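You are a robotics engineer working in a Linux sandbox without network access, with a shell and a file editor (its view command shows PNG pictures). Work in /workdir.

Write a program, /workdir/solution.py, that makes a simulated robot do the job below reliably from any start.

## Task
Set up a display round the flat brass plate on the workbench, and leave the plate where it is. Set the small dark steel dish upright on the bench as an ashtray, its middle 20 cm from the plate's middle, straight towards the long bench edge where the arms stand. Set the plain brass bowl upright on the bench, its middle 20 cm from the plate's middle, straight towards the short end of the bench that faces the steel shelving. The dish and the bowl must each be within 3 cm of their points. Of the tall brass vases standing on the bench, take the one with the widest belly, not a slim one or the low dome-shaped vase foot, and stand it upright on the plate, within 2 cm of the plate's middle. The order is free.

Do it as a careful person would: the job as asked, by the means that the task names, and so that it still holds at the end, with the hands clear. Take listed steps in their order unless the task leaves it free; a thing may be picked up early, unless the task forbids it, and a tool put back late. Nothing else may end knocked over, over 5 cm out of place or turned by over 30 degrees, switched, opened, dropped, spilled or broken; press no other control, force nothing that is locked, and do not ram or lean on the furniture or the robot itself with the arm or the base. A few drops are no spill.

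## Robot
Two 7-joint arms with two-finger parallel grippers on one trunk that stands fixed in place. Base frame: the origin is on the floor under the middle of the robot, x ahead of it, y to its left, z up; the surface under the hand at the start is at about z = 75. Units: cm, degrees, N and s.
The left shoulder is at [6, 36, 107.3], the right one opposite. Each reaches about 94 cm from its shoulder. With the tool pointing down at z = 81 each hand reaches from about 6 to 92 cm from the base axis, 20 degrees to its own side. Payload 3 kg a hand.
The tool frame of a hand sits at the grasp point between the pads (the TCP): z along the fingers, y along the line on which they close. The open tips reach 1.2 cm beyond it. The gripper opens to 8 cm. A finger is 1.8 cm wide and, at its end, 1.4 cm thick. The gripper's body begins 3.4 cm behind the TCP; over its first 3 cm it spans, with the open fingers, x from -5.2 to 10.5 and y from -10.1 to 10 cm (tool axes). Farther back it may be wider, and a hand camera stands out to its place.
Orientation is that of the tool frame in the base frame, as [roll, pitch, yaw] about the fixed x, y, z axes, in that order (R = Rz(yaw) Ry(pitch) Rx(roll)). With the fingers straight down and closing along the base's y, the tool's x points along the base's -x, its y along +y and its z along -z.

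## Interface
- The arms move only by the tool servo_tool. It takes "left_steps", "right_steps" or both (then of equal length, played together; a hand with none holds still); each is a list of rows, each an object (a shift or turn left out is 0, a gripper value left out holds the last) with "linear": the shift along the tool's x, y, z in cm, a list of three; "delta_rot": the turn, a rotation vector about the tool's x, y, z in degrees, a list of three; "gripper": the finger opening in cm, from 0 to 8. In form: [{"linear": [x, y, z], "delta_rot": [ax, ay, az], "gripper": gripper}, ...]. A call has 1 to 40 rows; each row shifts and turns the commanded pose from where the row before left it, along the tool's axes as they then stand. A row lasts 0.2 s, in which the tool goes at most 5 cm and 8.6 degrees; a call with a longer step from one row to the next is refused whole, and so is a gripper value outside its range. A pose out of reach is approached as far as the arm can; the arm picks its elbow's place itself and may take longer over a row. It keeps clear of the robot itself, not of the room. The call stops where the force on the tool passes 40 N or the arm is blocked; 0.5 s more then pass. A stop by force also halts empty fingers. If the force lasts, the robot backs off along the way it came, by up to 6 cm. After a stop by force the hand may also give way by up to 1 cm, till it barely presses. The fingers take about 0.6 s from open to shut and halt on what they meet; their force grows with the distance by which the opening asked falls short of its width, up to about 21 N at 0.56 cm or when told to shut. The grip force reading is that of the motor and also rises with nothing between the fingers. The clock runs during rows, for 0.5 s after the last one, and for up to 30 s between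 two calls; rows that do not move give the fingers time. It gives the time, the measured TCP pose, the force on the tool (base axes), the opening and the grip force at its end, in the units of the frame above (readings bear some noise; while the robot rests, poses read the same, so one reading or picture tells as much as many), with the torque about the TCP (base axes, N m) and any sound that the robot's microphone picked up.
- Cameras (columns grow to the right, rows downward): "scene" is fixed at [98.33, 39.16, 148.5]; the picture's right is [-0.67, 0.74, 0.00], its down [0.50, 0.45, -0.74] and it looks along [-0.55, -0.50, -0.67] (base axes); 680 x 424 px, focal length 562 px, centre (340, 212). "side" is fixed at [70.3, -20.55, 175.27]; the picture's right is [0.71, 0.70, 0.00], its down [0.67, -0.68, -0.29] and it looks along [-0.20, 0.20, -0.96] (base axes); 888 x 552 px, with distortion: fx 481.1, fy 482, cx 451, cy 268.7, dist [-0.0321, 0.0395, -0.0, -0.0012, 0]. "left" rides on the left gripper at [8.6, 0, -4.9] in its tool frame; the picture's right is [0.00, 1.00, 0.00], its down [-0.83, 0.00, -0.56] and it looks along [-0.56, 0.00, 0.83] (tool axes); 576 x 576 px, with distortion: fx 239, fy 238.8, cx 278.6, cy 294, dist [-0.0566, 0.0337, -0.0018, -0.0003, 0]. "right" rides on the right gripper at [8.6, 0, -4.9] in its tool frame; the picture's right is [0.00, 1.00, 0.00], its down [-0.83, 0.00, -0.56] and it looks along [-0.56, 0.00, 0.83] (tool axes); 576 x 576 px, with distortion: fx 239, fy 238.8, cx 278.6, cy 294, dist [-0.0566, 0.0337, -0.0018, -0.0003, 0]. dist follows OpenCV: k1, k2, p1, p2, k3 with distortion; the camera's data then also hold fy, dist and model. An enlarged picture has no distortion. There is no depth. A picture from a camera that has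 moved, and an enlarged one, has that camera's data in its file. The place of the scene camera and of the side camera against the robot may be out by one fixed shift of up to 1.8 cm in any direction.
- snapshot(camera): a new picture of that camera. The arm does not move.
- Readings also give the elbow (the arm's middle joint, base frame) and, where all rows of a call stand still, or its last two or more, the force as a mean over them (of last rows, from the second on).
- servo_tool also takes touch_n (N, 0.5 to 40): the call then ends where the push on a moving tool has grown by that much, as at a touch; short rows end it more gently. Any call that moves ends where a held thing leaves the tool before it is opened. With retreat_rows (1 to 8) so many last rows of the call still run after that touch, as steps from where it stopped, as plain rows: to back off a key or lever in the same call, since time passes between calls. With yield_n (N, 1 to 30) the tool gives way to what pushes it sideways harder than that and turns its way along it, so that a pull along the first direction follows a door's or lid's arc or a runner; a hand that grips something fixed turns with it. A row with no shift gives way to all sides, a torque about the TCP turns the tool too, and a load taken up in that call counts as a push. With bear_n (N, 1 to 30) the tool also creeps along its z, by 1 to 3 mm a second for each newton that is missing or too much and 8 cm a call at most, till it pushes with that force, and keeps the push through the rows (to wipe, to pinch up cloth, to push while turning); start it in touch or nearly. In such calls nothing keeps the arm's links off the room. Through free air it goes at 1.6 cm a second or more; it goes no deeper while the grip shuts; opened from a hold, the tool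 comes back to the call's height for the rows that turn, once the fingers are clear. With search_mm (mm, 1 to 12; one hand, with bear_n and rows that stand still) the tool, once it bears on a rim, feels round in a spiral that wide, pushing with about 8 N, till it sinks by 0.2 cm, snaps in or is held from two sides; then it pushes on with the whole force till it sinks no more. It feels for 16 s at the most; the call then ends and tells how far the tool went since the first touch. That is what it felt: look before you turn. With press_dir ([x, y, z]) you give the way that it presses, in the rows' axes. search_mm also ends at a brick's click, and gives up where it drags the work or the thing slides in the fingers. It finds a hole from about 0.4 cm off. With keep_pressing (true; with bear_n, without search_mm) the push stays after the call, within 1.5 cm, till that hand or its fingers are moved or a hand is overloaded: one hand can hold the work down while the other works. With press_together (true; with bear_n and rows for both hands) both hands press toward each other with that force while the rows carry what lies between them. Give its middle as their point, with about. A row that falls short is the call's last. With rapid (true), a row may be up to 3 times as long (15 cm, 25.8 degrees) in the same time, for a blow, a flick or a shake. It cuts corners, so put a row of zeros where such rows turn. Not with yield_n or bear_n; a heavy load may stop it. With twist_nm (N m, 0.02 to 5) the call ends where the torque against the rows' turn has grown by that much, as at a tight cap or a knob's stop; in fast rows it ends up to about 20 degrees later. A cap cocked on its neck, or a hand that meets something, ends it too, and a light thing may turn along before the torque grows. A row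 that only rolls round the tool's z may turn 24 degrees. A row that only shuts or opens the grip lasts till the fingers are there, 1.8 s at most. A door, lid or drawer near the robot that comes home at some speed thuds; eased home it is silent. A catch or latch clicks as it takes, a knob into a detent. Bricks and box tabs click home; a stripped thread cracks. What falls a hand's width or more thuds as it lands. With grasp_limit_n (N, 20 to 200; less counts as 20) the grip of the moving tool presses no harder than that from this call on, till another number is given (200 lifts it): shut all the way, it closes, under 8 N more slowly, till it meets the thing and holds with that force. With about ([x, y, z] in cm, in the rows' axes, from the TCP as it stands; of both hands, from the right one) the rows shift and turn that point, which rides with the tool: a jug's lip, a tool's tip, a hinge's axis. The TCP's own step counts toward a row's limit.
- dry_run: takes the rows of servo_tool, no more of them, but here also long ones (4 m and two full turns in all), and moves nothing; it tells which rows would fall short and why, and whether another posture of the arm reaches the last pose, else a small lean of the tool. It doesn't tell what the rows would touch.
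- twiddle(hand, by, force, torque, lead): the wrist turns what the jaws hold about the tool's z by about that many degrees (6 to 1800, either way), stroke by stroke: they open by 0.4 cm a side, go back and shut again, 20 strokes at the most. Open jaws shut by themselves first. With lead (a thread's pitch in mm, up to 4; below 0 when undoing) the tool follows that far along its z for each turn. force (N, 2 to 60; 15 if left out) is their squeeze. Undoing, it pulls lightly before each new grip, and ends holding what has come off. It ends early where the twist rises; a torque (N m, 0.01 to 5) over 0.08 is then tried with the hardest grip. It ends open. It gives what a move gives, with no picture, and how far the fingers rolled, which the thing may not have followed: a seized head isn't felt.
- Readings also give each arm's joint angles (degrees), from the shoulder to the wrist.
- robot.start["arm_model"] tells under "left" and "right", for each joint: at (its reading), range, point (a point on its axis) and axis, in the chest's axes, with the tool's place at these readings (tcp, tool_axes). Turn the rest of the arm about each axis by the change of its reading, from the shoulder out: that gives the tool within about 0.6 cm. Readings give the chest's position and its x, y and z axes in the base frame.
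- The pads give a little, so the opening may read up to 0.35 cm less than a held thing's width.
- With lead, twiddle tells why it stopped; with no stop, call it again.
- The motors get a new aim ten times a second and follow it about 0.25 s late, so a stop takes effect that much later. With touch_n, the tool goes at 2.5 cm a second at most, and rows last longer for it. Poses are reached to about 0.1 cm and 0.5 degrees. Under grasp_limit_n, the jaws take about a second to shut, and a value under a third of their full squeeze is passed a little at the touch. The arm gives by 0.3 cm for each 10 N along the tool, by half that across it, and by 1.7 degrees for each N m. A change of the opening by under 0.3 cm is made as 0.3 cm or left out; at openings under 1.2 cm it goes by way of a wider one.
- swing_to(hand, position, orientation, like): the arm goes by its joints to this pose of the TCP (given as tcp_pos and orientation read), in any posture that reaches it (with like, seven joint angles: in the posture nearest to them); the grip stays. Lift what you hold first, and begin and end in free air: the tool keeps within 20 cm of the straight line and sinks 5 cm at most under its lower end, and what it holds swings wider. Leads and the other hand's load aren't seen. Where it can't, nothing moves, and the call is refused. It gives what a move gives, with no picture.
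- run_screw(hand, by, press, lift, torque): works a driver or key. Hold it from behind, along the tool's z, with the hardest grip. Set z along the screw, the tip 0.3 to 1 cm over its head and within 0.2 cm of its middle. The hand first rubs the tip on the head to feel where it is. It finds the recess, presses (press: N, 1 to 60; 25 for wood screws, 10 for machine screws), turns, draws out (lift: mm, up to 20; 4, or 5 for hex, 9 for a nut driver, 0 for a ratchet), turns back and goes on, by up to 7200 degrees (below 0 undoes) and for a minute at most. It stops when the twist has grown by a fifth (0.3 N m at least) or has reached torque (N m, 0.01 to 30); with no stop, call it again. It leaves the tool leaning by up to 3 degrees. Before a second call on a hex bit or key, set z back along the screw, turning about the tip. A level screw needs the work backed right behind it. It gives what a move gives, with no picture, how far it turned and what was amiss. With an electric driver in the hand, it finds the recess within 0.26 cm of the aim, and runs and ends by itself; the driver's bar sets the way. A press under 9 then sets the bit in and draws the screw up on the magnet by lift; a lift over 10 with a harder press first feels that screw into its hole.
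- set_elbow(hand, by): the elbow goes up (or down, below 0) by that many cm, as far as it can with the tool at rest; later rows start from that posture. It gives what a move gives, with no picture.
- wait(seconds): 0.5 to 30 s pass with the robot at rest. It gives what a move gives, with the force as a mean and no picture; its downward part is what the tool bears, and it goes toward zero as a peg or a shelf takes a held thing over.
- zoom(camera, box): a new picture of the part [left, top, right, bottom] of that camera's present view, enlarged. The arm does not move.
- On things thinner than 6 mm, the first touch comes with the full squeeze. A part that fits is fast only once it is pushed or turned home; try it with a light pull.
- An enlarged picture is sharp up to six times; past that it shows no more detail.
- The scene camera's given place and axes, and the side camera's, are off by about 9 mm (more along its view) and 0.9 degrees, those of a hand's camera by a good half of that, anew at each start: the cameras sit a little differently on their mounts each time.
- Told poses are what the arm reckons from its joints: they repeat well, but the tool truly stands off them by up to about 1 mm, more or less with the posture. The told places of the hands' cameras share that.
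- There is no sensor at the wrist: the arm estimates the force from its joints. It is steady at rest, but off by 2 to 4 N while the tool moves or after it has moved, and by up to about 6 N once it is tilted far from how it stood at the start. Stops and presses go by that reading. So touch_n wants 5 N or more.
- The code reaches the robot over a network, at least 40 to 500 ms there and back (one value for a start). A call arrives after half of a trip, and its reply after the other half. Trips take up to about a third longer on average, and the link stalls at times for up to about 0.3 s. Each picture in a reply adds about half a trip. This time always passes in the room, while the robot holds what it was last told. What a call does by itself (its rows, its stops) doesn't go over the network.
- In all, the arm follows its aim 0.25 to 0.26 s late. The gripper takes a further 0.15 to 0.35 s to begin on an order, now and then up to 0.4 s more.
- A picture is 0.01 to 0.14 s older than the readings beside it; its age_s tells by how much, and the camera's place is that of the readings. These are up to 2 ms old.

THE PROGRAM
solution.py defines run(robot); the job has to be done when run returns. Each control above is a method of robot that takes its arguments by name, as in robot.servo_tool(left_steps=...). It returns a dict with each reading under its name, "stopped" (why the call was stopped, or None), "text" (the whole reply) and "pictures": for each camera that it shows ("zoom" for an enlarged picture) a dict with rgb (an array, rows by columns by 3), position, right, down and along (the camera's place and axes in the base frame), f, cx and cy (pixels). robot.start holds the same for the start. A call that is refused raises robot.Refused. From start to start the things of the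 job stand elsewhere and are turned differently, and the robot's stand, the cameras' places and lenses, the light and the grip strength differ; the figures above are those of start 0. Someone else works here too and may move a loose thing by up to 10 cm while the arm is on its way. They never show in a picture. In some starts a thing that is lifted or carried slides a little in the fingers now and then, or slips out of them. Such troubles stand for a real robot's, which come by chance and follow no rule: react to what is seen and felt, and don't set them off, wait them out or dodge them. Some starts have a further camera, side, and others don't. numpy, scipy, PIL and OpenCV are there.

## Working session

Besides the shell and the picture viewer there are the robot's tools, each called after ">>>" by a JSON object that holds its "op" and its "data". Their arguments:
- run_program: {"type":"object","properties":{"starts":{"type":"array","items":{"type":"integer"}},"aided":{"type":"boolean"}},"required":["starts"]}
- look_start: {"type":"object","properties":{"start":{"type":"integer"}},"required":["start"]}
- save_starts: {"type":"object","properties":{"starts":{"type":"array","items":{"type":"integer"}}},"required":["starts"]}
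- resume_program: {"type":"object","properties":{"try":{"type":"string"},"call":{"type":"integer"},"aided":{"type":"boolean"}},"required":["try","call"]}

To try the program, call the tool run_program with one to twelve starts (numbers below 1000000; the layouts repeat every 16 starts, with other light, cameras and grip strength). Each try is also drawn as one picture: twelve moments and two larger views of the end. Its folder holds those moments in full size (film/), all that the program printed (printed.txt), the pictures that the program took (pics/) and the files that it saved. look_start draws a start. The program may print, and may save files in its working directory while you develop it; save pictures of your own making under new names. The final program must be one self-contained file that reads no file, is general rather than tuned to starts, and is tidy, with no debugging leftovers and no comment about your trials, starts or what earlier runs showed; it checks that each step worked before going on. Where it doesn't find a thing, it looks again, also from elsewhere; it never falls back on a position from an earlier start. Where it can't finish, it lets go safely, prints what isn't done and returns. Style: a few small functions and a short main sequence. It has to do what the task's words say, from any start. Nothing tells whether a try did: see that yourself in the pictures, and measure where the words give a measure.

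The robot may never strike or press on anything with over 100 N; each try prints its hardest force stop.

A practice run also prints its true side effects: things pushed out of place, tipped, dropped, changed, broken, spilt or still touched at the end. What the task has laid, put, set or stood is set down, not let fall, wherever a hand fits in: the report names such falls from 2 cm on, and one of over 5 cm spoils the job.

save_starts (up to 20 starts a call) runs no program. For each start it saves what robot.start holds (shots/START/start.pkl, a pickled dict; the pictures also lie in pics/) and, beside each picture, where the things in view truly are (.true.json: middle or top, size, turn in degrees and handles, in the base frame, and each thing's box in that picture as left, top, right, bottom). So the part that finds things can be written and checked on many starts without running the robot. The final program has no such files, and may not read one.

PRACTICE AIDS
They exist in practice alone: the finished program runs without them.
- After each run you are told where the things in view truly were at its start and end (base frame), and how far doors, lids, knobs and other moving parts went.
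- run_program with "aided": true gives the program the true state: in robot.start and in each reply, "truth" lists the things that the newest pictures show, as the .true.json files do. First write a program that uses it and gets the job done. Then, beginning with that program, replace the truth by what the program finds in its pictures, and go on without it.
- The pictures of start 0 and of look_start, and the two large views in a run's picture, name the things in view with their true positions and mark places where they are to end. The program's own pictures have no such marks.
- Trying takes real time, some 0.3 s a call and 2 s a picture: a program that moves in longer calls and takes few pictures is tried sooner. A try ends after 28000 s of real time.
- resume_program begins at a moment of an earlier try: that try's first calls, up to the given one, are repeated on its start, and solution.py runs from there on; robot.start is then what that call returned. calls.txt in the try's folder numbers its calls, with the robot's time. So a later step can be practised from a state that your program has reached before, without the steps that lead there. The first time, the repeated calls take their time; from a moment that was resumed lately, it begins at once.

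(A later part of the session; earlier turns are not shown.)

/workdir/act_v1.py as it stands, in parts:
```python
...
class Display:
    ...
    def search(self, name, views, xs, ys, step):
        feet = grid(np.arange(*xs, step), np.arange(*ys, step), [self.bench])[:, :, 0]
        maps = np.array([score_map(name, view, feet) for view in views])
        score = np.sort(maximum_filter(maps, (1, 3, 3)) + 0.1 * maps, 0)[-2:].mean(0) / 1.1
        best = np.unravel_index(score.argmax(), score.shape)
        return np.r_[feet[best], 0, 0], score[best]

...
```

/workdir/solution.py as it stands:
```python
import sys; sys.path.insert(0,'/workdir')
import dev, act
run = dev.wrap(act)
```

```bash
cd /workdir && cat > t9.py <<'E'
import glob,re,sys,numpy as np
what=sys.argv[1]
for f in sorted(sum([glob.glob(f'runs/{a}*/log.txt') for a in sys.argv[2:]],[])):
    cur=None;out=[]
    for l in open(f):
        if ' plan ' in l:
            cur=None
            if f'plan {what}' in l: cur=dict(plan=' '.join(l.split()[3:]),w=[],t=[]);out.append(cur)
        if cur is None: continue
        m=re.search(r' servo \w+ (\d+) \[(.*?)\].* F \[(.*?)\] w ([\d.]+) ([\d.]+)',l)
        if m and float(m[5])>8:
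            if not cur['w']: cur['z']=m[2].split(',')[2];cur['Fz']=m[3].split(',')[2];cur['g']=m[5]
            cur['w'].append(float(m[4]))
        if 'track' in l: cur['t'].append(int(l.split()[-1]))
        if 'left the tool' in l: cur['SLIP']=1
    for c in out:
        if c['w']: print(f[5:-8],c['plan'],'z',c['z'],'Fz',c['Fz'],'g',c['g'],'w',c['w'][:5],'tilt',c['t'],'SLIP' if 'SLIP' in c else '')
E
python3 t9.py dish 010 012 015 017 020
```

```text
010_start20 left 1 0 0 z  77.52 Fz  5.0 g 32.0 w [0.36, 0.22, 0.22, 0.22, 0.36] tilt [13, 13, 1] 
010_start21 left 1 0 0 z  77.4 Fz  2.0 g 30.3 w [0.46, 0.27, 0.27, 0.27, 0.46] tilt [14, 14, 1] 
010_start22 left 1 -10 -10 z  77.36 Fz  2.8 g 20.1 w [0.49, 0.26, 0.26, 0.26, 0.46] tilt [14, 14, 0] 
010_start23 right 1 0 0 z  77.36 Fz  4.1 g 23.2 w [0.42, 0.23, 0.23, 0.23, 0.24] tilt [13, 13, 1] 
010_start24 left 1 -10 -10 z  77.47 Fz  2.9 g 27.3 w [0.55, 0.37, 0.37, 0.37, 0.37] tilt [14, 14, 14, 14, 1] 
010_start25 right 1 0 0 z  77.53 Fz  1.1 g 21.1 w [0.55, 0.37, 0.37, 0.37, 0.37] tilt [14, 14, 14, 1] 
010_start26 left 1 0 0 z  77.53 Fz  1.3 g 28.4 w [0.48, 0.31, 0.31, 0.31, 0.46] tilt [14, 14, 1] 
010_start27 right 1 0 0 z  77.29 Fz  3.7 g 30.2 w [0.5, 0.27, 0.27, 0.27, 0.34] tilt [14, 14, 1] 
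010_start28 left 1 -10 -10 z  77.53 Fz  5.2 g 32.0 w [0.58, 0.36, 0.36, 0.36, 0.36] tilt [14, 13, 13, 14, 2] 
010_start29 right 1 0 0 z  77.39 Fz  3.1 g 24.8 w [0.59, 0.38, 0.38, 0.38, 0.57] tilt [14, 14, 1] 
010_start30 left 1 0 0 z  77.49 Fz  4.2 g 35.4 w [0.51, 0.35, 0.35, 0.35, 0.38] tilt [14, 14, 2] 
010_start31 right 1 40 30 z  77.34 Fz  4.0 g 29.4 w [0.48, 0.29, 0.29, 0.29, 0.29] tilt [14, 14, 2] 
012_start12 left 1 -20 -20 z  77.5 Fz  2.6 g 30.0 w [0.36, 0.21, 0.21, 0.21, 0.21] tilt [13, 13, 13, 13, 1] 
012_start13 right 1 0 0 z  77.48 Fz  3.2 g 25.2 w [0.55, 0.41, 0.41, 0.41, 0.55] tilt [14, 14, 1] 
012_start2 right 1 0 0 z  77.44 Fz  4.1 g 26.2 w [0.58, 0.39, 0.39, 0.39, 0.39] tilt [14, 14, 14, 1] 
012_start7 right 1 0 0 z  77.57 Fz  2.8 g 32.7 w [0.34, 0.2, 0.2, 0.2, 0.24] tilt [13, 13, 1] 
015_start577215 right 1 40 30 z  77.4 Fz  3.6 g 24.9 w [0.48, 0.28, 0.28, 0.28, 0.46] tilt [14, 14, 0] 
015_start918273 left 1 0 0 z  77.41 Fz  4.4 g 21.8 w [0.54, 0.36, 0.36, 0.36, 0.48] tilt [14, 14, 1] 
015_start918273 right 1 10 0 z  77.29 Fz  1.9 g 21.7 w [0.6, 0.36, 0.0] tilt [14] SLIP
015_start918273 right 1 0 0 z  77.32 Fz  1.4 g 22.4 w [0.39, 0.21, 0.21, 0.21, 0.39] tilt [13, 13, 0] 
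017_start14 left 1 0 0 z  77.45 Fz  0.2 g 27.1 w [0.53, 0.34, 0.0] tilt [14] SLIP
017_start14 right 1 0 0 z  77.41 Fz  2.2 g 27.0 w [0.5, 0.28, 0.28, 0.28, 0.47] tilt [14, 14, 1] 
017_start18 right 1 0 0 z  77.38 Fz  3.2 g 24.9 w [0.59, 0.4, 0.37, 0.31, 0.31] tilt [14, 15, 15, 1] 
017_start24 left 1 -10 -10 z  77.47 Fz  3.8 g 35.5 w [0.57, 0.39, 0.39, 0.37, 0.39] tilt [16, 16, 16, 16, 1] 
017_start30 left 1 0 0 z  77.5 Fz  4.4 g 34.3 w [0.51, 0.32, 0.32, 0.32, 0.35] tilt [13, 14, 1] 
017_start577215 right 1 20 0 z  77.26 Fz  3.3 g 24.7 w [0.62, 0.39, 0.39, 0.39, 0.62] tilt [14, 14, 1] 
017_start918273 left 1 0 0 z  77.32 Fz  2.8 g 21.9 w [0.54, 0.33, 0.33, 0.33, 0.33] tilt [15, 15, 0] 
020_start500000 right 1 0 0 z  77.49 Fz  2.2 g 28.6 w [0.41, 0.25, 0.23, 0.23, 0.23] tilt [14, 14, 14, 1] 
020_start500001 left 1 0 0 z  77.52 Fz  4.4 g 31.1 w [0.5, 0.32, 0.0] tilt [14] SLIP
020_start500001 right 1 0 0 z  77.52 Fz  2.8 g 31.1 w [0.35, 0.21, 0.21, 0.21, 0.26] tilt [13, 13, 1] 
020_start500002 right 1 0 0 z  77.45 Fz  1.8 g 19.9 w [0.57, 0.39, 0.39, 0.39, 0.39] tilt [14, 15, 15, 1] 
020_start500003 left 1 -20 -20 z  77.42 Fz  1.4 g 24.9 w [0.56, 0.36, 0.36, 0.36, 0.0] tilt [14, 14] SLIP
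020_start500003 left 1 -10 -20 z  77.46 Fz  3.3 g 25.2 w [0.56, 0.4, 0.4, 0.0] tilt [14] SLIP
020_start500003 right 1 20 20 z  77.4 Fz  -0.4 g 24.3 w [0.36, 0.22, 0.22, 0.22, 0.36] tilt [13, 13, 1] 
020_start500004 left 1 0 0 z  77.48 Fz  3.0 g 26.5 w [0.36, 0.21, 0.21, 0.21, 0.21] tilt [14, 13, 1] 
020_start500005 left 1 0 0 z  77.39 Fz  3.8 g 38.4 w [0.46, 0.26, 0.26, 0.26, 0.26] tilt [14, 14, 1] 
020_start500006 left 1 -10 -10 z  77.44 Fz  2.3 g 24.8 w [0.48, 0.3, 0.3, 0.3, 0.44] tilt [14, 14, 1] 
020_start500007 right 1 0 0 z  77.34 Fz  2.6 g 23.9 w [0.39, 0.22, 0.22, 0.22, 0.37] tilt [13, 13, 1] 
020_start500008 left 1 -10 -10 z  77.35 Fz  3.5 g 20.8 w [0.6, 0.39, 0.39, 0.39, 0.39] tilt [14, 14, 14, 14, 1] 
020_start500009 right 1 0 0 z  77.37 Fz  3.1 g 22.8 w [0.55, 0.34, 0.34, 0.34, 0.34] tilt [14, 15, 14, 1] 
020_start500010 left 1 0 0 z  77.34 Fz  1.4 g 21.8 w [0.55, 0.35, 0.35, 0.35, 0.53] tilt [14, 14, 0] 
020_start500011 right 1 0 0 z  77.42 Fz  3.4 g 29.3 w [0.48, 0.29, 0.29, 0.26, 0.29] tilt [14, 14, 1] 
```

```bash
cd /workdir && ls && cat build.py && cat act.py
```

```text
__pycache__
act.py
act_v1.py
act_v2.py
act_v3.py
aided1.py
build.py
common.py
dev.py
exp1.py
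exp_h.txt
faults.py
faulttest1.py
faulttest2.py
fitshape.py
lib.py
mounts.pkl
mounts2.pkl
padfit.py
pics
rep.py
runs
shots
solution.py
solution_v3.py
start0
stub.py
t1.py
t2.py
t3.py
t4.py
t5.py
t6.py
t7.py
t8.py
t9.py
v
vis.py
"""Merge vis.py and act.py into a self-contained solution.py."""
import re
head='''"""Set out a display round the brass plate: the bowl and the dish beside it, the wide-bellied vase on it.

Things are found by fitting their outlines to the pictures of both hand cameras. One arm moves a thing while the
other watches it, and the bench is surveyed again after every move and every setback.
"""
'''
v=open('vis.py').read();a=open('act.py').read().replace('from vis import *\n\n','')
consts,rest=a.split('\n\n\nclass Setback',1)
vh,vrest=v.split('\n\n\ndef unit',1)
s=head+vh+'\n'+consts+'\n\n\ndef unit'+vrest+'\n\nclass Setback'+rest
s=''.join(l for l in s.splitlines(True) if not l.strip().startswith('NOTE('))
assert 'NOTE' not in s
open('solution.py','w').write(s)
print(len(s.splitlines()),'lines, longest',max(map(len,s.splitlines())))
from vis import *

BENCH_HEIGHT = 75.0     # nominal; measured again in the first survey
DISPLAY_RADIUS = 20.0
ROUNDS = 14             # of looking and moving one thing
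CARRY_STEP = 1.4        # per row
TRAVEL_HEIGHT = 44.0    # of an empty hand: clears the vase
TOLERANCE = {"bowl": 1.8, "dish": 1.8, "vase": 1.3}
# out, up, lean: the grasp point from the thing's axis and foot, and the tool's lean from upright.
# opening, held, squeeze: the fingers before and while holding. looks: stand-offs to look from on the way in.
# lift, clear, stride: the foot's carrying height, the least it may sink to, and the rows between two looks.
# play, trust: how far it may shift and turn in the fingers, and the least fit with which that is believed.
GRASP = {"bowl": dict(out=6.4, up=4.6, lean=17.5, opening=4, held=(0.12, 1.8), squeeze=30, looks=(12, 5),
                      lift=4.7, clear=4.0, stride=9, play=(0.2, 0.2, 0.8, 6, 6, 8), trust=0.48),
         "dish": dict(out=5.0, up=2.15, lean=20.0, opening=3, held=(0.12, 1.8), squeeze=30, looks=(12, 5),
                      lift=4.0, clear=3.0, stride=9, play=(0.2, 0.2, 0.4, 12, 12, 8), trust=0.48),
         "vase": dict(out=0.1, up=21.5, lean=75.0, opening=8, held=(2.3, 6.5), squeeze=200, looks=(22, 13, 6),
                      lift=6.0, clear=3.3, stride=4, play=(0.2, 0.2, 2.5, 5, 5, 0), trust=0.3)}
# Balls (x, y, z, radius in the tool frame) that cover fingers, body, wrist and camera.
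HAND = np.array([[0, y, z, 2.4] for y in (-8, -4, 0, 4, 8) for z in (-5.7, -8)] + [[0, 0, z, 6] for z in (-14, -21, -28)]
                + [[0, 7, -13, 4], [0, -7, -13, 4], [-4.2, 0, -6.6, 2.3], [9.6, 0, -6.7, 2.2], [0, 2, 0, 1.5], [0, -2, 0, 1.5]])
DOWN = np.diag([-1.0, 1.0, -1.0])
# Where the left hand looks from (x, y, turn, tip upwards); the right hand mirrors it.
STANCES = [(46, 22, 0, 0), (58, 28, -55, 0), (60, 18, -15, 0)]
WATCH = (44, 46, -47, 18)


class Setback(Exception):
    """A step did not work out; the bench is surveyed again."""


def rows_through(poses, step, turn=8.0):
    rows = []
    for (start, axes), (end, end_axes) in zip(poses, poses[1:]):
        swing = Rotation.from_matrix(axes.T @ end_axes).as_rotvec(degrees=True)
        count = max(1, int(np.ceil(max(np.linalg.norm(end - start) / step, np.linalg.norm(swing) / turn))))
        for _ in range(count):
            rows.append({"linear": ((end - start) @ axes / count).tolist(), "delta_rot": (swing / count).tolist()})
            axes = axes @ rotation(swing / count)
    return rows


class Arm:
    def __init__(self, robot, name):
        self.robot, self.name, self.state = robot, name, robot.start
        self.side = 1 if name == "left" else -1
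        self.shoulder = np.add(robot.start["chest position"], robot.start["arm_model"][name]["point"][0])
        self.mount = np.zeros(6)

    def read(self, key):
        return np.array(self.state[f"{self.name}_{key}"])

    @property
    def pose(self):
        return self.read("tcp_pos"), Rotation.from_euler("xyz", self.read("orientation"), degrees=True).as_matrix()

    def play(self, rows, **options):
        for i in range(0, len(rows), 40):
            self.state = self.robot.servo_tool(**{f"{self.name}_steps": rows[i:i + 40]}, **options)
            if self.state["stopped"]:
                break

    def go(self, *poses, step=4.0):
        self.play(rows_through([self.pose, *poses], step, min(8.0, 3 * step)))
        tcp, axes = self.pose
        if self.state["stopped"] or np.linalg.norm(tcp - poses[-1][0]) > 1.5 or np.trace(axes.T @ poses[-1][1]) < 2.99:
            raise Setback(f"the {self.name} hand did not get there ({self.state['stopped'] or 'out of reach'})")

    def travel(self, pose):
        """Go to a pose in free air, by way of another posture if the straight way is out of reach."""
        if not self.reaches(pose):
            angles = Rotation.from_matrix(pose[1]).as_euler("xyz", degrees=True)
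            self.state = self.robot.swing_to(hand=self.name, position=pose[0].tolist(), orientation=angles.tolist(),
                                             like=self.robot.start[f"{self.name}_joint angles"])
        self.go(pose)

    def feel(self, *poses, step, force=8):
        """Go slowly till something is felt; returns how far short of the last pose that was."""
        self.play(rows_through([self.pose, *poses], step), touch_n=force)
        return np.linalg.norm(self.pose[0] - poses[-1][0])

    def grip(self, opening, **options):
        self.play([{"gripper": opening}], **options)

    def weigh(self):
        self.state = self.robot.wait(seconds=0.5)
        return -self.read("ft_force")[2]

    def reaches(self, *poses):
        reply = self.robot.dry_run(**{f"{self.name}_steps": rows_through([self.pose, *poses], 100, 45)})
        return "fall short" not in reply["text"]

    def look(self):
        return View(self.robot.snapshot(camera=self.name)["pictures"][self.name], self.mount)


def shifted(pose, by):
    return pose[0] + by, pose[1]


def backed(pose, by):
    return shifted(pose, -by * pose[1][:, 2])


def at_height(pose, z):
    return shifted(pose, (z - pose[0][2]) * UP)


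def grasp_pose(name, place, yaw, side):
    """The vase is taken by its neck from the side; the bowl and the dish by the wall on one side of the tool."""
    grasp = GRASP[name]
    if name == "vase":
        out, tip = np.array([-1.0, 0, 0]), rotation([0, -grasp["lean"], 0])
    else:
        out, tip = np.array([0.0, side, 0]), rotation([-side * grasp["lean"], 0, 0])
    turn = lean(place) @ rotation(yaw * UP)
    return place[:3] + turn @ (grasp["out"] * out + grasp["up"] * UP), turn @ tip @ DOWN


class Display:
    def __init__(self, robot):
        self.arms = [Arm(robot, "left"), Arm(robot, "right")]
        self.bench = BENCH_HEIGHT
        self.bench_yaw = None
        self.places, self.seen, self.set_down = {}, set(), set()
        self.tried, self.fresh_grips = Counter(), 3

    # Seeing

    def take_stance(self, x, y, yaw, tip, arms):
        for arm in arms:
            axes = rotation(arm.side * yaw * UP) @ rotation([0, -tip, 0]) @ DOWN
            arm.travel((np.array([x, arm.side * y, self.bench + TRAVEL_HEIGHT + 2]), axes))

    def find(self, name, views, near=None, within=2.5, least=0.62):
        """The thing's place, or None: anywhere on the bench, or close to a known place."""
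        if near is None:
            places = grid(np.arange(22, 100, 0.6), np.arange(-58, 55, 0.6), [self.bench], [0], [0])
        else:
            places = near + grid(*[np.arange(-within, within, 0.3)] * 2, [0], [0], [0])
        places = places[:, :, 0, 0, 0]
        maps = np.array([score(name, places, view) for view in views])
        scores = np.sort(maximum_filter(maps, (1, 3, 3)) + 0.1 * maps, 0)[-2:].mean(0) / 1.1
        if scores.max() < least:
            NOTE("miss", name, len(views), scores.max(), within)
            return None
        guess = places[np.unravel_index(scores.argmax(), scores.shape)]
        place, _ = align(lambda p: [outline(name, p, view) for view in views], guess, [2, 2, 0.03, 0.05, 0.05])
        NOTE("find", name, len(views), place, scores.max())
        return place

    def notice(self, views, but=None):
        """Follow the things that someone has shifted since they were seen; tells whether there are any."""
        changed = False
        for name, old in list(self.places.items()):
            if name == but or max(score(name, old, view) for view in views) > 0.45:
                continue
            for view in views:
                place = self.find(name, [view], old, within=11, least=0.72)
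                if place is not None and np.linalg.norm(place - old) > 2.5:
                    self.places[name], changed = place, True
                    NOTE("SHIFTED", name, old, place)
        return changed

    def calibrate(self, views):
        names, mounts = list(self.places), [arm.mount for arm in self.arms]
        pads = [(view, "pad", *view.pads) for view in views]
        def model(values):
            mounts[0][:], mounts[1][:] = values[:6], values[6:12]
            self.bench = values[12]
            self.places = {name: np.r_[xy, self.bench, 0, 0] for name, xy in zip(names, values[13:].reshape(-1, 2))}
            return pads + [outline(name, self.places[name], view) for name in names for view in views]
        guess = np.r_[mounts[0], mounts[1], self.bench, np.ravel([self.places[name][:2] for name in names])]
        values, shares = align(model, guess, np.r_[[0.5] * 12, 0.1, [2] * 2 * len(names)], (1.2, 0.6, 0.2))
        model(values)
        NOTE("calib", values, np.array(shares))

    def measure_bench(self, views):
        """The turn of the bench: the long edge by the robot and the short end on its left are at right angles."""
        yaws, run = np.arange(-20, 20.1, 0.5), np.arange(-30, 30.0, 1.5)
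        def edge(normal, offsets):
            middle = np.array([55, 0, self.bench])
            points = middle + offsets[:, None, None] * normal + run[:, None] * np.cross(UP, normal)
            return sum(contrast(view, "bench", points, normal, 0.6) for view in views).max()
        scores = [edge(-heading(yaw), np.arange(10, 36, 0.3)) + edge(heading(yaw + 90), np.arange(20, 60, 0.3)) for yaw in yaws]
        self.bench_yaw = yaws[np.argmax(scores)]
        NOTE("bench", self.bench_yaw, np.max(scores), np.median(scores))

    def survey(self):
        first, views = self.bench_yaw is None, []
        for arm in self.arms:
            if arm.pose[0][2] < self.bench + TRAVEL_HEIGHT - 2:
                arm.go(at_height(arm.pose, self.bench + TRAVEL_HEIGHT))
            if arm.read("gripper_width") < 7.5:
                arm.grip(8)
        for stance in STANCES:
            self.take_stance(*stance, sorted(self.arms, key=lambda arm: arm.side * arm.pose[0][1]))
            for arm in self.arms:
                view = arm.look()
                view.pads = pad_outline(*arm.pose, arm.read("gripper_width"))
                if first and len(views) < 2:
                    mount_from_pads(view, *view.pads)
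                views.append(view)
            if first and len(views) < 4:
                continue
            found = {name: self.find(name, views) for name in SIZE}
            self.seen = {name for name in found if found[name] is not None}
            self.places.update({name: found[name] for name in self.seen})
            if len(self.seen) == len(SIZE):
                break
        if first:
            self.calibrate(views)
            self.measure_bench(views)
        NOTE("survey", self.places)

    # Planning

    def goal(self, name):
        offset = {"bowl": heading(self.bench_yaw + 90), "dish": -heading(self.bench_yaw), "vase": 0 * UP}[name]
        foot = self.places["plate"][:3] + DISPLAY_RADIUS * offset
        return np.r_[foot[:2], self.bench + (0.4 if name == "vase" else 0), 0, 0]

    def undone(self):
        return [name for name in TOLERANCE if name not in self.seen & self.set_down
                or np.linalg.norm((self.places[name] - self.goal(name))[:2]) > TOLERANCE[name]]

    def next_thing(self):
        """The first thing still to be set that has been seen and whose goal is free."""
        for name in self.undone():
            if name in self.seen and "plate" in self.places and self.has_room(name, self.goal(name), TOLERANCE):
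                return name
        return None

    def has_room(self, name, place, things):
        return self.clearance(np.array([[*place[:2], self.bench, SIZE[name][0]]]), set(things) - {name}) > 0

    def clearance(self, balls, things):
        """The least gap between balls (..., n, 4) and things on the bench, taken as cylinders."""
        gaps = [np.maximum(np.linalg.norm(balls[..., :2] - place[:2], axis=-1) - SIZE[name][0],
                           balls[..., 2] - place[2] - SIZE[name][1]) - balls[..., 3]
                for name, place in self.places.items() if name in things]
        return np.min(gaps + [np.full(balls.shape[:-1], 99.0)], 0).min(-1)

    def hand_balls(self, pose):
        return np.c_[pose[0] + HAND[:, :3] @ pose[1].T, HAND[:, 3]]

    def grasp_cost(self, arm, name, place, yaw, side):
        pose = grasp_pose(name, place, yaw, side)
        gap = min(self.clearance(self.hand_balls(backed(pose, by)), set(SIZE) - {name}) for by in (0, 6, GRASP[name]["looks"][0]))
        wrist = (backed(pose, 21)[0] if name != "vase" else place[:3]) - arm.shoulder
        reach, twist = np.hypot(*wrist[:2]), yaw - np.degrees(np.arctan2(wrist[1], wrist[0]))
        if name == "vase":
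            strain = 0.2 * abs(twist + arm.side * 42) + (5 if arm.side > 0 else 0)
        else:
            strain = max(0, reach - 68) + 0.5 * max(0, 42 - reach) + 0.1 * max(0, abs(twist) - 70) + 0.02 * abs(yaw) + (side < 0) * 2
        return strain + 3 * max(0, 4 - gap) + (100 if gap < 0.8 else 0)

    def plans(self, arm, name):
        """The side of the wall and the tool's turns at both ends, untried ones with room and little strain first."""
        plans, yaws = [], np.arange(-120, 121, 10)
        for side in (1,) if name == "vase" else (1, -1):
            pick, put = ([self.grasp_cost(arm, name, place, yaw, side) for yaw in yaws]
                         for place in (self.places[name], self.goal(name)))
            costs = np.add.outer(pick, put) + 0.02 * np.abs(np.subtract.outer(yaws, yaws))
            plans += [(row.min() + 2 * self.tried[name, arm, side, yaw], side, yaw, yaws[row.argmin()])
                      for yaw, row in zip(yaws, costs)]
        return sorted(plans)[:6]

    def choose_grasp(self, name):
        """The arm to work with, the one that watches from the side, and a plan that is in reach."""
        high, stand_off = self.bench + TRAVEL_HEIGHT, GRASP[name]["looks"][0]
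        for arm in sorted(self.arms, key=lambda arm: self.plans(arm, name)[0][0]):
            watcher = self.arms[arm is self.arms[0]]
            self.take_stance(*WATCH, [watcher])
            for cost, side, yaw, goal_yaw in self.plans(arm, name):
                pick, put = grasp_pose(name, self.places[name], yaw, side), grasp_pose(name, self.goal(name), goal_yaw, side)
                NOTE("plan", name, cost, arm.name, side, yaw, goal_yaw)
                if cost < 100 and arm.reaches(at_height(backed(pick, stand_off), high), pick, put, at_height(backed(put, 14), high)):
                    self.tried[name, arm, side, yaw] += 1
                    return arm, watcher, side, yaw, goal_yaw
        raise Setback(f"no grasp of the {name} is in reach")

    def route(self, name, foot, start, end):
        """Level carrying poses that keep clear of tall things, round the plate, and well on the bench."""
        others, load = set(self.places) - {name}, np.array([[*foot[:2], self.bench, SIZE[name][0]]])
        balls = np.vstack([self.hand_balls(start), self.hand_balls((start[0], end[1])), load])
        front, end = min(0, self.goal("dish")[0] - foot[0]), at_height(end, start[0][2])
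        def paths(bends):
            corners = np.linspace(0, (end[0] - start[0]) @ np.eye(3, 4), 4) + np.pad(15 * bends.reshape(-1, 2, 2), [(0, 0), (1, 1), (0, 2)])
            return interp1d(range(4), corners, axis=1)(np.linspace(0, 3, 31))
        def cost(bends, _):
            path = paths(bends)
            def crowding(balls, things, room):
                return np.maximum(0, room - self.clearance(balls + path[:, :, None], things)).sum(1)
            return (np.sqrt(30 * (np.diff(path, axis=1) ** 2).sum((1, 2))) + 5 * np.maximum(0, front - path[..., 0]).sum(1)
                    + 5 * crowding(balls, others & {"vase", "bowl"}, 4) + 0.3 * crowding(load, others & {"dish"}, 0)
                    + 5 * (name != "vase") * crowding(load, {"plate"}, 1))
        path = paths(anneal(cost, 4, 500))[0]
        NOTE("via", path[[10, 20], :2] + foot[:2], [self.clearance(load + path[:, None], {n}).min().round(1) for n in sorted(others)])
        length = np.r_[0, np.linalg.norm(np.diff(path, axis=0), axis=1).cumsum()]
        shares = np.linspace(0, 1, int(length[-1] / CARRY_STEP) + 2)
        points = start[0] + interp1d(length / length[-1], path[:, :3], axis=0)(shares)
        return list(zip(points, Slerp([0, 1], Rotation.from_matrix([start[1], end[1]]))(shares).as_matrix()))[1:]

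    # Handling

    def approach(self, arm, name, side, yaw):
        """Bring the open fingers round the thing, looking again on the way."""
        grasp = GRASP[name]
        pose = grasp_pose(name, self.places[name], yaw, side)
        clear = backed(pose, grasp["looks"][0])
        arm.go(at_height(clear, self.bench + TRAVEL_HEIGHT))
        arm.grip(grasp["opening"], grasp_limit_n=grasp["squeeze"])
        if self.notice([each.look() for each in self.arms]):
            raise Setback("something has been shifted")
        for stand_off in grasp["looks"]:
            arm.go(backed(pose, stand_off), step=4 if stand_off == grasp["looks"][0] else 2)
            view = arm.look()
            place = self.find(name, [view], self.places[name])
            if place is None or self.notice([view], but=name):
                arm.go(clear)
                raise Setback("something has been shifted")
            self.places[name] = place
            pose = grasp_pose(name, place, yaw, side)
        if arm.feel(pose, step=1.0) > 0.8:
            arm.go(clear, step=2)
            raise Setback(f"the hand met something short of the {name}")

    def deliver(self, load, side, yaw):
        """Carry the load towards its goal, looking after each stride; returns where to set it down."""
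        name, stride, way, on_way = load.name, load.grasp["stride"], [], False
        for _ in range(25):
            if self.notice(load.locate(), but=name) or not on_way:
                way = self.route(name, load.place, load.arm.pose, grasp_pose(name, self.goal(name), yaw, side))
            if not way:
                return self.goal(name)
            if self.has_room(name, load.place, SIZE):
                load.way_back = []
                if load.needs_fresh_grip() and self.fresh_grips:
                    print(f"The {name} has slid down in the fingers and is taken anew.")
                    self.fresh_grips -= 1
                    return np.r_[load.place[:2], self.bench, 0, 0]
            on_way, way = load.carry(way[:stride]), way[stride:]
        raise Setback(f"the {name} could not be brought to its goal")

    def move(self, name):
        arm, watcher, side, yaw, goal_yaw = self.choose_grasp(name)
        self.approach(arm, name, side, yaw)
        self.set_down.discard(name)
        load = (TallLoad if name == "vase" else Load)(name, self.places[name], arm, watcher)
        try:
            load.lift()
            load.put(self.deliver(load, side, goal_yaw))
            self.set_down.add(name)
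        finally:
            load.release(self.bench)


class Load:
    """A thing in the fingers of one arm, while the other arm's camera watches."""

    def __init__(self, name, place, arm, watcher):
        self.name, self.grasp, self.arm, self.watcher = name, GRASP[name], arm, watcher
        arm.grip(0)
        self.taken = self.last_seen = place, arm.pose
        self.unloaded = arm.weigh()
        self.down, self.way_back = True, []

    @property
    def held(self):
        return self.grasp["held"][0] < self.arm.read("gripper_width") < self.grasp["held"][1]

    @property
    def place(self):
        return self.riding(*self.last_seen)

    def riding(self, place, pose):
        """Where a thing is now that was at this place with the hand in this pose, if it has not slid since."""
        tcp, axes = self.arm.pose
        return moved(place, pose[0], tcp - pose[0], axes @ pose[1].T)

    def foot_height(self):
        return self.place[2] - self.taken[0][2]

    def needs_fresh_grip(self):
        return False

    def locate(self):
        """See how the thing hangs in the fingers; returns the views."""
        if not self.held:
            raise Setback(f"the {self.name} has left the fingers")
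        views = [self.arm.look(), self.watcher.look()]
        fits = [hunt(self.name, views, guess, self.arm.pose[0], self.grasp["play"])
                for guess in (self.riding(*self.taken), self.place)]
        place, fit = max(fits, key=lambda item: item[1])
        NOTE("track", self.name, place, fit, place - self.riding(*self.taken), self.riding(*self.taken))
        if fit > self.grasp["trust"]:
            self.last_seen = place, self.arm.pose
        return views

    def lift(self):
        if not self.held:
            raise Setback(f"the fingers missed the {self.name}")
        self.down = False
        self.arm.go(shifted(self.arm.pose, self.grasp["lift"] * UP), step=0.7)

    def carry(self, way):
        """Go from pose to pose, higher if the thing has slid down; tells whether the hand got to the end."""
        ceiling = self.taken[1][0][2] + self.grasp["lift"] + self.grasp["clear"]
        rise = min(self.grasp["clear"] - self.foot_height(), ceiling - self.arm.pose[0][2])
        if rise > 0.3:
            self.arm.go(shifted(self.arm.pose, rise * UP), step=0.7)
        self.way_back.insert(0, self.arm.pose)
        return self.follow([at_height(pose, self.arm.pose[0][2]) for pose in way])

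    def follow(self, way):
        self.arm.go(*way, step=1.1 * CARRY_STEP)
        return True

    def lower(self, surface):
        """Sink till two touches agree, or till the thing must be down."""
        floor = shifted(self.arm.pose, (surface - 0.5 - self.riding(*self.taken)[2]) * UP)
        left = self.arm.feel(floor, step=0.4)
        while left > 0.8 and left - (left := self.arm.feel(floor, step=0.2)) > 0.5:
            pass
        NOTE("short", left)
        self.down = True

    def put(self, goal):
        self.way_back = []
        self.arm.go(shifted(self.arm.pose, (goal[:3] - middle(self.name, self.place)) * [1, 1, 0]), step=0.7)
        self.lower(goal[2])
        self.locate()

    def release(self, surface):
        """Let go and draw back. A thing that is still on its way is first set down where it last had room."""
        if self.held and not self.down:
            way = [at_height(pose, self.arm.pose[0][2]) for pose in self.way_back]
            self.arm.play(rows_through([self.arm.pose, *way], CARRY_STEP, 4))
            self.lower(surface)
        self.arm.grip(self.grasp["opening"])
        self.arm.go(backed(self.arm.pose, 14), step=2)


class TallLoad(Load):
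    """The vase: it can slide far down between the fingers, its weight can be felt, and it may topple."""

    def foot_height(self):
        """Without its weight on the hand it stands on something, whatever the pictures say."""
        return super().foot_height() if self.arm.weigh() - self.unloaded > 4.5 else 0

    def needs_fresh_grip(self):
        return super().foot_height() < self.grasp["clear"]

    def follow(self, way):
        return self.arm.feel(*way, step=1.1 * CARRY_STEP, force=7) < 0.7

    def put(self, goal):
        """It has to stand straight on its goal before it is let go."""
        for _ in range(4):
            (tcp, axes), tilt = self.arm.pose, self.place[3:]
            if np.hypot(*tilt) > 2.5:
                self.arm.go((tcp, rotation([*(2 * unit(tilt) - tilt), 0]) @ axes), step=0.7)
            super().put(goal)
            if np.hypot(*self.place[3:]) < 5 and np.linalg.norm((self.place - goal)[:2]) < 1.5:
                return
            self.down = False
            self.arm.go(shifted(self.arm.pose, 2.5 * UP), step=0.7)
            self.locate()
        raise Setback(f"the {self.name} would not stand straight")


def run(robot):
    display = Display(robot)
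    for rounds_left in reversed(range(ROUNDS)):
        try:
            display.survey()
            name = display.next_thing()
            if name is None or not rounds_left:
                break
            display.move(name)
        except (Setback, robot.Refused) as setback:
            print("Setback:", setback)
    if display.undone():
        print("Not in place:", ", ".join(display.undone()))
```

```bash
cd /workdir && cat vis.py
```

```text
from collections import Counter

import cv2
import numpy as np
from scipy.interpolate import interp1d
from scipy.ndimage import map_coordinates, maximum_filter
from scipy.optimize import least_squares
from scipy.spatial.transform import Rotation, Slerp

UP = np.array([0.0, 0.0, 1.0])
# Radius and height of each thing, cm.
SIZE = {"plate": (10.6, 2.0), "bowl": (7.24, 5.96), "dish": (5.35, 2.2), "vase": (5.0, 31.3)}
# Heights and radii along the wide-bellied vase.
PROFILE = ([3.2, 5, 6.5, 8, 9.5, 11, 12.5, 14, 15.5, 17, 18.5, 20, 21, 21.8, 23.2, 24.6, 27, 28.5, 29.3, 30.3],
           [2.8, 3.35, 3.8, 4.25, 4.66, 4.92, 5.0, 4.76, 4.14, 3.06, 1.98, 1.42, 1.65, 1.6, 1.95, 1.4, 1.5, 1.8, 2.1, 2.8])
# Edges of a dark finger pad, from the middle of its face: both ends and the outward direction.
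PAD = [([0.9, 0.15, 0.76], [0.9, 0.75, 0.76], [0, 0, 1]), ([0.9, 0.95, -0.55], [0.9, 0.95, 0.6], [0, 1, 0]),
       ([0.6, 0.78, -0.8], [-0.7, 0.8, -0.8], [0, 1, 0]), ([-0.9, 0.15, -0.71], [-0.9, 0.7, -0.71], [0, 0, -1])]


def unit(v):
    return v / np.linalg.norm(v, axis=-1, keepdims=True)


def heading(degrees):
    a = np.radians(degrees)
    return np.stack([np.cos(a), np.sin(a), 0 * a], -1)


def rotation(vector):
    return cv2.Rodrigues(np.radians(np.asarray(vector, float)))[0]


class View:
    """A hand camera's picture, with one map for each thing in which that thing is brighter than its surroundings."""

    def __init__(self, picture, mount):
        self.picture, self.mount = picture, mount
        self.axes = np.stack([picture[k] for k in ("right", "down", "along")], 1)
        log = np.log(cv2.GaussianBlur(picture["rgb"].astype(np.float32), (0, 0), 0.8) + 10)
        light, yellow = log.mean(2), log[..., :2].mean(2) - log[..., 2]
        shiny = yellow + 0.3 * light
        self.maps = {"vase": yellow, "plate": shiny, "bowl": shiny, "dish": -0.5 * light - yellow,
                     "pad": -light, "bench": light}

    @property
    def eye(self):
        return self.picture["position"] + self.axes @ self.mount[:3]

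    def project(self, points):
        p = self.picture
        q = (points - self.eye) @ (self.axes @ rotation(self.mount[3:]))
        x, y = (np.clip(q[..., i] / np.maximum(q[..., 2], 1e-3), -2, 2) for i in (0, 1))
        k1, k2, p1, p2, k3 = p.get("dist", np.zeros(5))
        r = x * x + y * y
        gain = 1 + r * (k1 + r * (k2 + r * k3))
        u = x * gain + 2 * p1 * x * y + p2 * (r + 2 * x * x)
        v = y * gain + 2 * p2 * x * y + p1 * (r + 2 * y * y)
        return np.stack([p["f"] * u + p["cx"], p.get("fy", p["f"]) * v + p["cy"]], -1)

    def sample(self, name, pixels):
        return map_coordinates(self.maps[name], [pixels[..., 1] - 0.5, pixels[..., 0] - 0.5], order=1, cval=np.nan)


def silhouette(name, eye):
    """Outline points and outward normals of an upright thing at the origin, for eyes of shape (..., 1, 3)."""
    if name != "vase":
        out = heading(np.arange(0, 360, 6))
        points = SIZE[name][0] * out + SIZE[name][1] * UP
        return points, unit(np.cross(np.cross(UP, out), eye - points))
    h = np.tile(np.r_[5:20:0.75, 21:30:0.75], 2)
    r = np.interp(h, *PROFILE)
    slope = (np.interp(h + 0.4, *PROFILE) - np.interp(h - 0.4, *PROFILE)) / 0.8
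    cosine = (r - slope * (h - eye[..., 2])) / np.hypot(eye[..., 0], eye[..., 1] + 1e-6)
    sides = np.repeat([1, -1], len(h) // 2)
    out = heading(np.degrees(np.arctan2(eye[..., 1], eye[..., 0]) + sides * np.arccos(np.clip(cosine, -1, 1))))
    return out * r[:, None] + np.outer(h, UP), unit(out - np.outer(slope, UP))


def lean(places):
    """The rotation matrices of places (..., 5): a foot's position and its tilt about x and y."""
    tilts = np.reshape(places[..., 3:], (-1, 2)) @ np.eye(2, 3)
    return Rotation.from_rotvec(tilts, degrees=True).as_matrix().reshape(*places.shape[:-1], 3, 3)


def middle(name, place):
    return place[:3] + lean(place) @ UP * SIZE[name][1] / 2


def moved(place, pivot, shift, turn):
    axis = turn @ lean(place) @ UP
    tilt = np.cross(UP, axis)[..., :2] / np.sinc(np.arccos(np.clip(axis[..., 2:], 0, 1)) / np.pi)
    return np.concatenate([pivot + shift + turn @ (place[:3] - pivot), np.degrees(tilt)], -1)


def outline(name, places, view):
    feet, turn = places[..., None, :3], lean(places)
    points, normals = silhouette(name, (view.eye - feet) @ turn)
    back = np.swapaxes(turn, -1, -2)
    return view, name, feet + points @ back, normals @ back


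def contrast(view, name, points, normals, gap):
    """How well outlines (..., n, 3) part bright from dark: 1 at best, 0 where there is nothing."""
    step = view.sample(name, view.project(points - gap * normals)) - view.sample(name, view.project(points + gap * normals))
    seen = np.isfinite(step).sum(-1)
    return np.nansum(np.tanh(step / 0.15), -1) / np.maximum(seen, 0.6 * step.shape[-1])


def score(name, places, view, gap=0.5):
    return contrast(*outline(name, places, view), gap)


def anneal(cost, size, count):
    """The vector of about unit size with the least cost, from ever closer samples."""
    random, best = np.random.default_rng(0), np.zeros(size)
    for scale in (1.5, 0.8, 0.5, 0.25, 0.1):
        samples = best + random.normal(size=(count, size)) * scale * random.uniform(size=(count, 1))
        best = samples[np.argmin(cost(samples, scale))]
    return best


def hunt(name, views, guess, pivot, spread):
    """The best-fitting place near the guess, shifted and turned about the pivot, and how well it fits."""
    def places(samples):
        motion = samples * spread
        return moved(guess, pivot, motion[..., :3], Rotation.from_rotvec(motion[..., 3:], degrees=True).as_matrix())
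    def fit(samples, scale):
        return np.mean([score(name, places(samples), view, 0.2 + 0.3 * scale) for view in views], 0)
    best = anneal(lambda samples, scale: 0.01 * (samples ** 2).sum(1) - fit(samples, scale), 6, 3000)
    best, _ = align(lambda v: [outline(name, places(v), view) for view in views], np.zeros(6), np.ones(6), (0.5, 0.3), best)
    return places(best), fit(best, 0.5)


def find_edges(view, name, points, normals, reach):
    """The strongest edge across each outline point within reach (cm): its pixel, the direction across, found, seen."""
    pixels = view.project(points)
    across = (view.project(points + 0.05 * normals) - pixels) / 0.05
    scale = np.median(np.linalg.norm(across, axis=1))
    across = unit(across + 1e-9)
    span = np.clip(reach * scale, 2.5, 40) + 1.5
    offsets = np.arange(-span, span, 0.25)
    line = view.sample(name, pixels[:, None] + offsets[:, None] * across[:, None])
    drop = np.nan_to_num(line[:, :-12] - line[:, 12:])
    best = drop.argmax(1)
    seen = np.isfinite(line).all(1)
    found = seen & (drop.max(1) > 0.06) & (best > 0) & (best < drop.shape[1] - 1)
    weight = 1 if name == "pad" else 1 / np.hypot(1, 0.12 * scale)
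    return pixels + offsets[best + 6, None] * across, weight * across, found, seen


def align(model, guess, spread, reaches=(0.8, 0.4, 0.2), start=None):
    """Fit the values that model(values) turns into outlines. Returns them and each outline's share on an edge."""
    def misses(values):
        return [((view.project(points) - edge) * across).sum(1)[found]
                for (view, _, points, _), (edge, across, found, _) in zip(model(values), edges)]

    values = np.array(guess if start is None else start, float)
    for reach in reaches:
        edges = [find_edges(*item, reach) for item in model(values)]
        def residuals(v):
            m = np.concatenate(misses(v))
            return np.r_[m / (1 + (m / (4 * reach + .4)) ** 2) ** 0.35, (v - guess) / spread]
        values = least_squares(residuals, values, x_scale=spread, max_nfev=12).x
    return values, [(np.abs(m) < 1.5).sum() / max(e[3].sum(), 0.5 * len(e[3])) for m, e in zip(misses(values), edges)]


def pad_outline(tcp, axes, opening):
    points = np.vstack([np.linspace(a, b, 8) for a, b, _ in PAD]) + [0, opening / 2, 0]
    normals = np.repeat([n for _, _, n in PAD], 8, 0)
    points, normals = (np.vstack([a, a * [1, -1, 1]]) for a in (points, normals))
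    return tcp + points @ axes.T, normals @ axes.T


def grid(*ranges):
    return np.stack(np.meshgrid(*ranges, indexing="ij"), -1)


def mount_from_pads(view, points, normals):
    shifts = grid(*[np.arange(-2, 2.01, 0.2)] * 3).reshape(-1, 3)
    scores = contrast(view, "pad", points - (shifts @ view.axes.T)[:, None], normals, 0.15)
    scores -= 0.02 * (shifts ** 2).sum(1)
    def model(mount):
        view.mount[:] = mount
        return [(view, "pad", points, normals)]
    view.mount[:], _ = align(model, np.r_[shifts[scores.argmax()], 0, 0, 0], np.r_[[1.0] * 3, [0.3] * 3], (0.25, 0.12, 0.05))
```

```bash
cd /workdir && sed -i 's/values, shares = align(model, guess, np.r_\[\[0.5\]/values, _ = align(model, guess, np.r_[[0.5]/; s/NOTE("calib", values, np.array(shares))/NOTE("calib", values)/' act.py && grep -n "shares\|, _ = align" act.py vis.py; python3 build.py && python3 -c "import solution" && python3 -m pyflakes solution.py; cat stub.py dev.py rep.py
```

```text
act.py:148:        place, _ = align(lambda p: [outline(name, p, view) for view in views], guess, [2, 2, 0.03, 0.05, 0.05])
act.py:174:        values, _ = align(model, guess, np.r_[[0.5] * 12, 0.1, [2] * 2 * len(names)], (1.2, 0.6, 0.2))
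act.py:301:        shares = np.linspace(0, 1, int(length[-1] / CARRY_STEP) + 2)
act.py:302:        points = start[0] + interp1d(length / length[-1], path[:, :3], axis=0)(shares)
act.py:303:        return list(zip(points, Slerp([0, 1], Rotation.from_matrix([start[1], end[1]]))(shares).as_matrix()))[1:]
vis.py:131:    best, _ = align(lambda v: [outline(name, places(v), view) for view in views], np.zeros(6), np.ones(6), (0.5, 0.3), best)
vis.py:186:    view.mount[:], _ = align(model, np.r_[shifts[scores.argmax()], 0, 0, 0], np.r_[[1.0] * 3, [0.3] * 3], (0.25, 0.12, 0.05))
664 lines, longest 140
import sys; sys.path.insert(0,'/workdir')
import dev, act
run = dev.wrap(act)
"""Development wrapper: logs every call, picture and the truth; the program never sees the truth."""
import sys,pickle,builtins,time,traceback,numpy as np
sys.path.insert(0,'/workdir')
np.set_printoptions(precision=2,suppress=True,linewidth=250)
NAMES={'dish':'dark steel dish','bowl':'plain brass bowl','plate':'plain brass plate','vase':'wide brass vase'}
FAULT=AFTER=None
class Spy:
    def __init__(s,robot):
        s.r=robot;s.start=robot.start;s.Refused=robot.Refused;s.f=open('log.txt','w');s.pics=[];s.T={};s.n=0;s.last=robot.start;s.note_truth(robot.start)
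    def holding(s,k):
        return any(s.last[h+'_grasp_force']>10 and np.linalg.norm(np.subtract(s.last[h+'_tcp_pos'],s.T[k]['centre']))<22 for h in('left','right')) and k!='plate' and k==getattr(s,'cur',None)
    def w(s,*a): print(*a,file=s.f,flush=True)
    def note_truth(s,r):
        for t in r.get('truth',[]):
            for k,n in NAMES.items():
                if t['name']==n:
                    o=s.T.get(k)
                    if o and not s.holding(k) and (np.linalg.norm(np.subtract(o['centre'],t['centre']))>.35 or abs(o['tilt']-t['tilt'])>2): s.w('      TRUE',k,o['centre'],'->',t['centre'],'tilt',t['tilt'],t['foot_top_z'])
                    s.T[k]=t
    def __getattr__(s,name):
        def call(**kw):
            if FAULT: kw=FAULT(s,name,kw) or kw
            r=getattr(s.r,name)(**kw);s.n+=1
            if name=='snapshot':
                s.note_truth(r);s.pics.append(dict(n=s.n,hand=kw['camera'],pic=r['pictures'][kw['camera']],truth=dict(s.T),state={k:v for k,v in s.last.items() if k not in('truth','text','pictures','arm_model')}))
                s.w(s.n,'snap',kw['camera'],len(s.pics)-1)
            elif name=='dry_run': s.w(s.n,'dry',r['text'][:150])
            else:
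                s.last=r;h=s.h=getattr(s,'h','left') if name=='wait' else 'left' if 'left_steps' in kw or kw.get('hand')=='left' else 'right'
                s.w(s.n,r['t'],name[:5],h,len(kw.get(h+'_steps',[])),r[h+'_tcp_pos'],'q',np.round(r[h+'_joint angles']).astype(int).tolist(),'F',r[h+'_ft_force'],'w',r[h+'_gripper_width'],r[h+'_grasp_force'],'STOP '+r['stopped'][:160] if r['stopped'] else '',*['SOUND '+l for l in r['text'].split('\n') if 'sound' in l or 'heard' in l or 'thud' in l])
            if AFTER: r=AFTER(s,name,kw,r) or r
            return r
        return call
    def note(s,tag,*a):
        if tag=='track':
            s.tracked=(a[0],a[1])
            s.pics[-1]['track']=(a[0],a[4]);a=a[:4]
            if a[0] in s.T:
                import vis
                c=a[1][:3]+vis.lean(a[1])@vis.UP*vis.SIZE[a[0]][1]/2
                a=a+('ERR',c-s.T[a[0]]['centre'],'tilt',s.T[a[0]]['tilt'])
        if tag=='plan': s.cur=a[0]
        if tag=='calib': s.pics[0]['calib']=a[0];a=(a[0][12:13],)
        if tag=='find' and a[0] in s.T: a=a+('ERR',a[2][:2]-s.T[a[0]]['centre'][:2])
        if tag=='survey' and s.T: a=[f"{k} {v[:2]-s.T[k]['centre'][:2]}" for k,v in a[0].items() if k in s.T]
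        s.w('   ',tag,*[round(float(x),2) if isinstance(x,(float,np.floating)) else x for x in a])
def wrap(module):
    def run(robot):
        spy=Spy(robot);builtins.NOTE=spy.note;t=time.process_time()
        def pr(*a): builtins.print(*a);spy.w('PRINT',*a)
        module.print=pr
        try: module.run(spy)
        finally: pickle.dump(spy.pics,open('log.pkl','wb'));spy.w('cpu',time.process_time()-t)
    return run
"""Digest of runs: troubles and final errors (from aided logs)."""
import sys,glob,re,numpy as np
for d in sorted(sum([glob.glob(f'runs/{a}*') for a in sys.argv[1:]],[]),key=lambda s:(s[:8],int(s.split('start')[1].split('_')[0]))):
    L=open(d+'/log.txt').read().split('\n');ev=[]
    last={}
    for l in L:
        if 'PRINT' in l: ev.append('P:'+l[6:70])
        if 'TRUE' in l:
            m=re.search(r'TRUE (\w+) (\[.*?\]) -> (\[.*?\]) tilt (\d+)',l);a,b=eval(m[2]),eval(m[3])
            if np.hypot(a[0]-b[0],a[1]-b[1])>1.2 or m[1]=='plate': ev.append(f'MOVE {m[1]} {a}->{b} t{m[4]}')
        if 'track' in l:
            n=l.split()[1];v=re.findall(r'\[(.*?)\]',l);dz=float(v[1].split()[2]);t=re.search(r'tilt (\d+)',l)
            if dz<{'dish':-2.1,'bowl':-.8,'vase':-.8}[n] and abs(dz-last.get(n,0))>.8: ev.append(f'slide {n} {dz} t{t[1] if t else "?"}');last[n]=dz
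        if 'plan' in l: last={}
    print(d[5:],' | '.join(ev))
python3.13: No module named pyflakes
```

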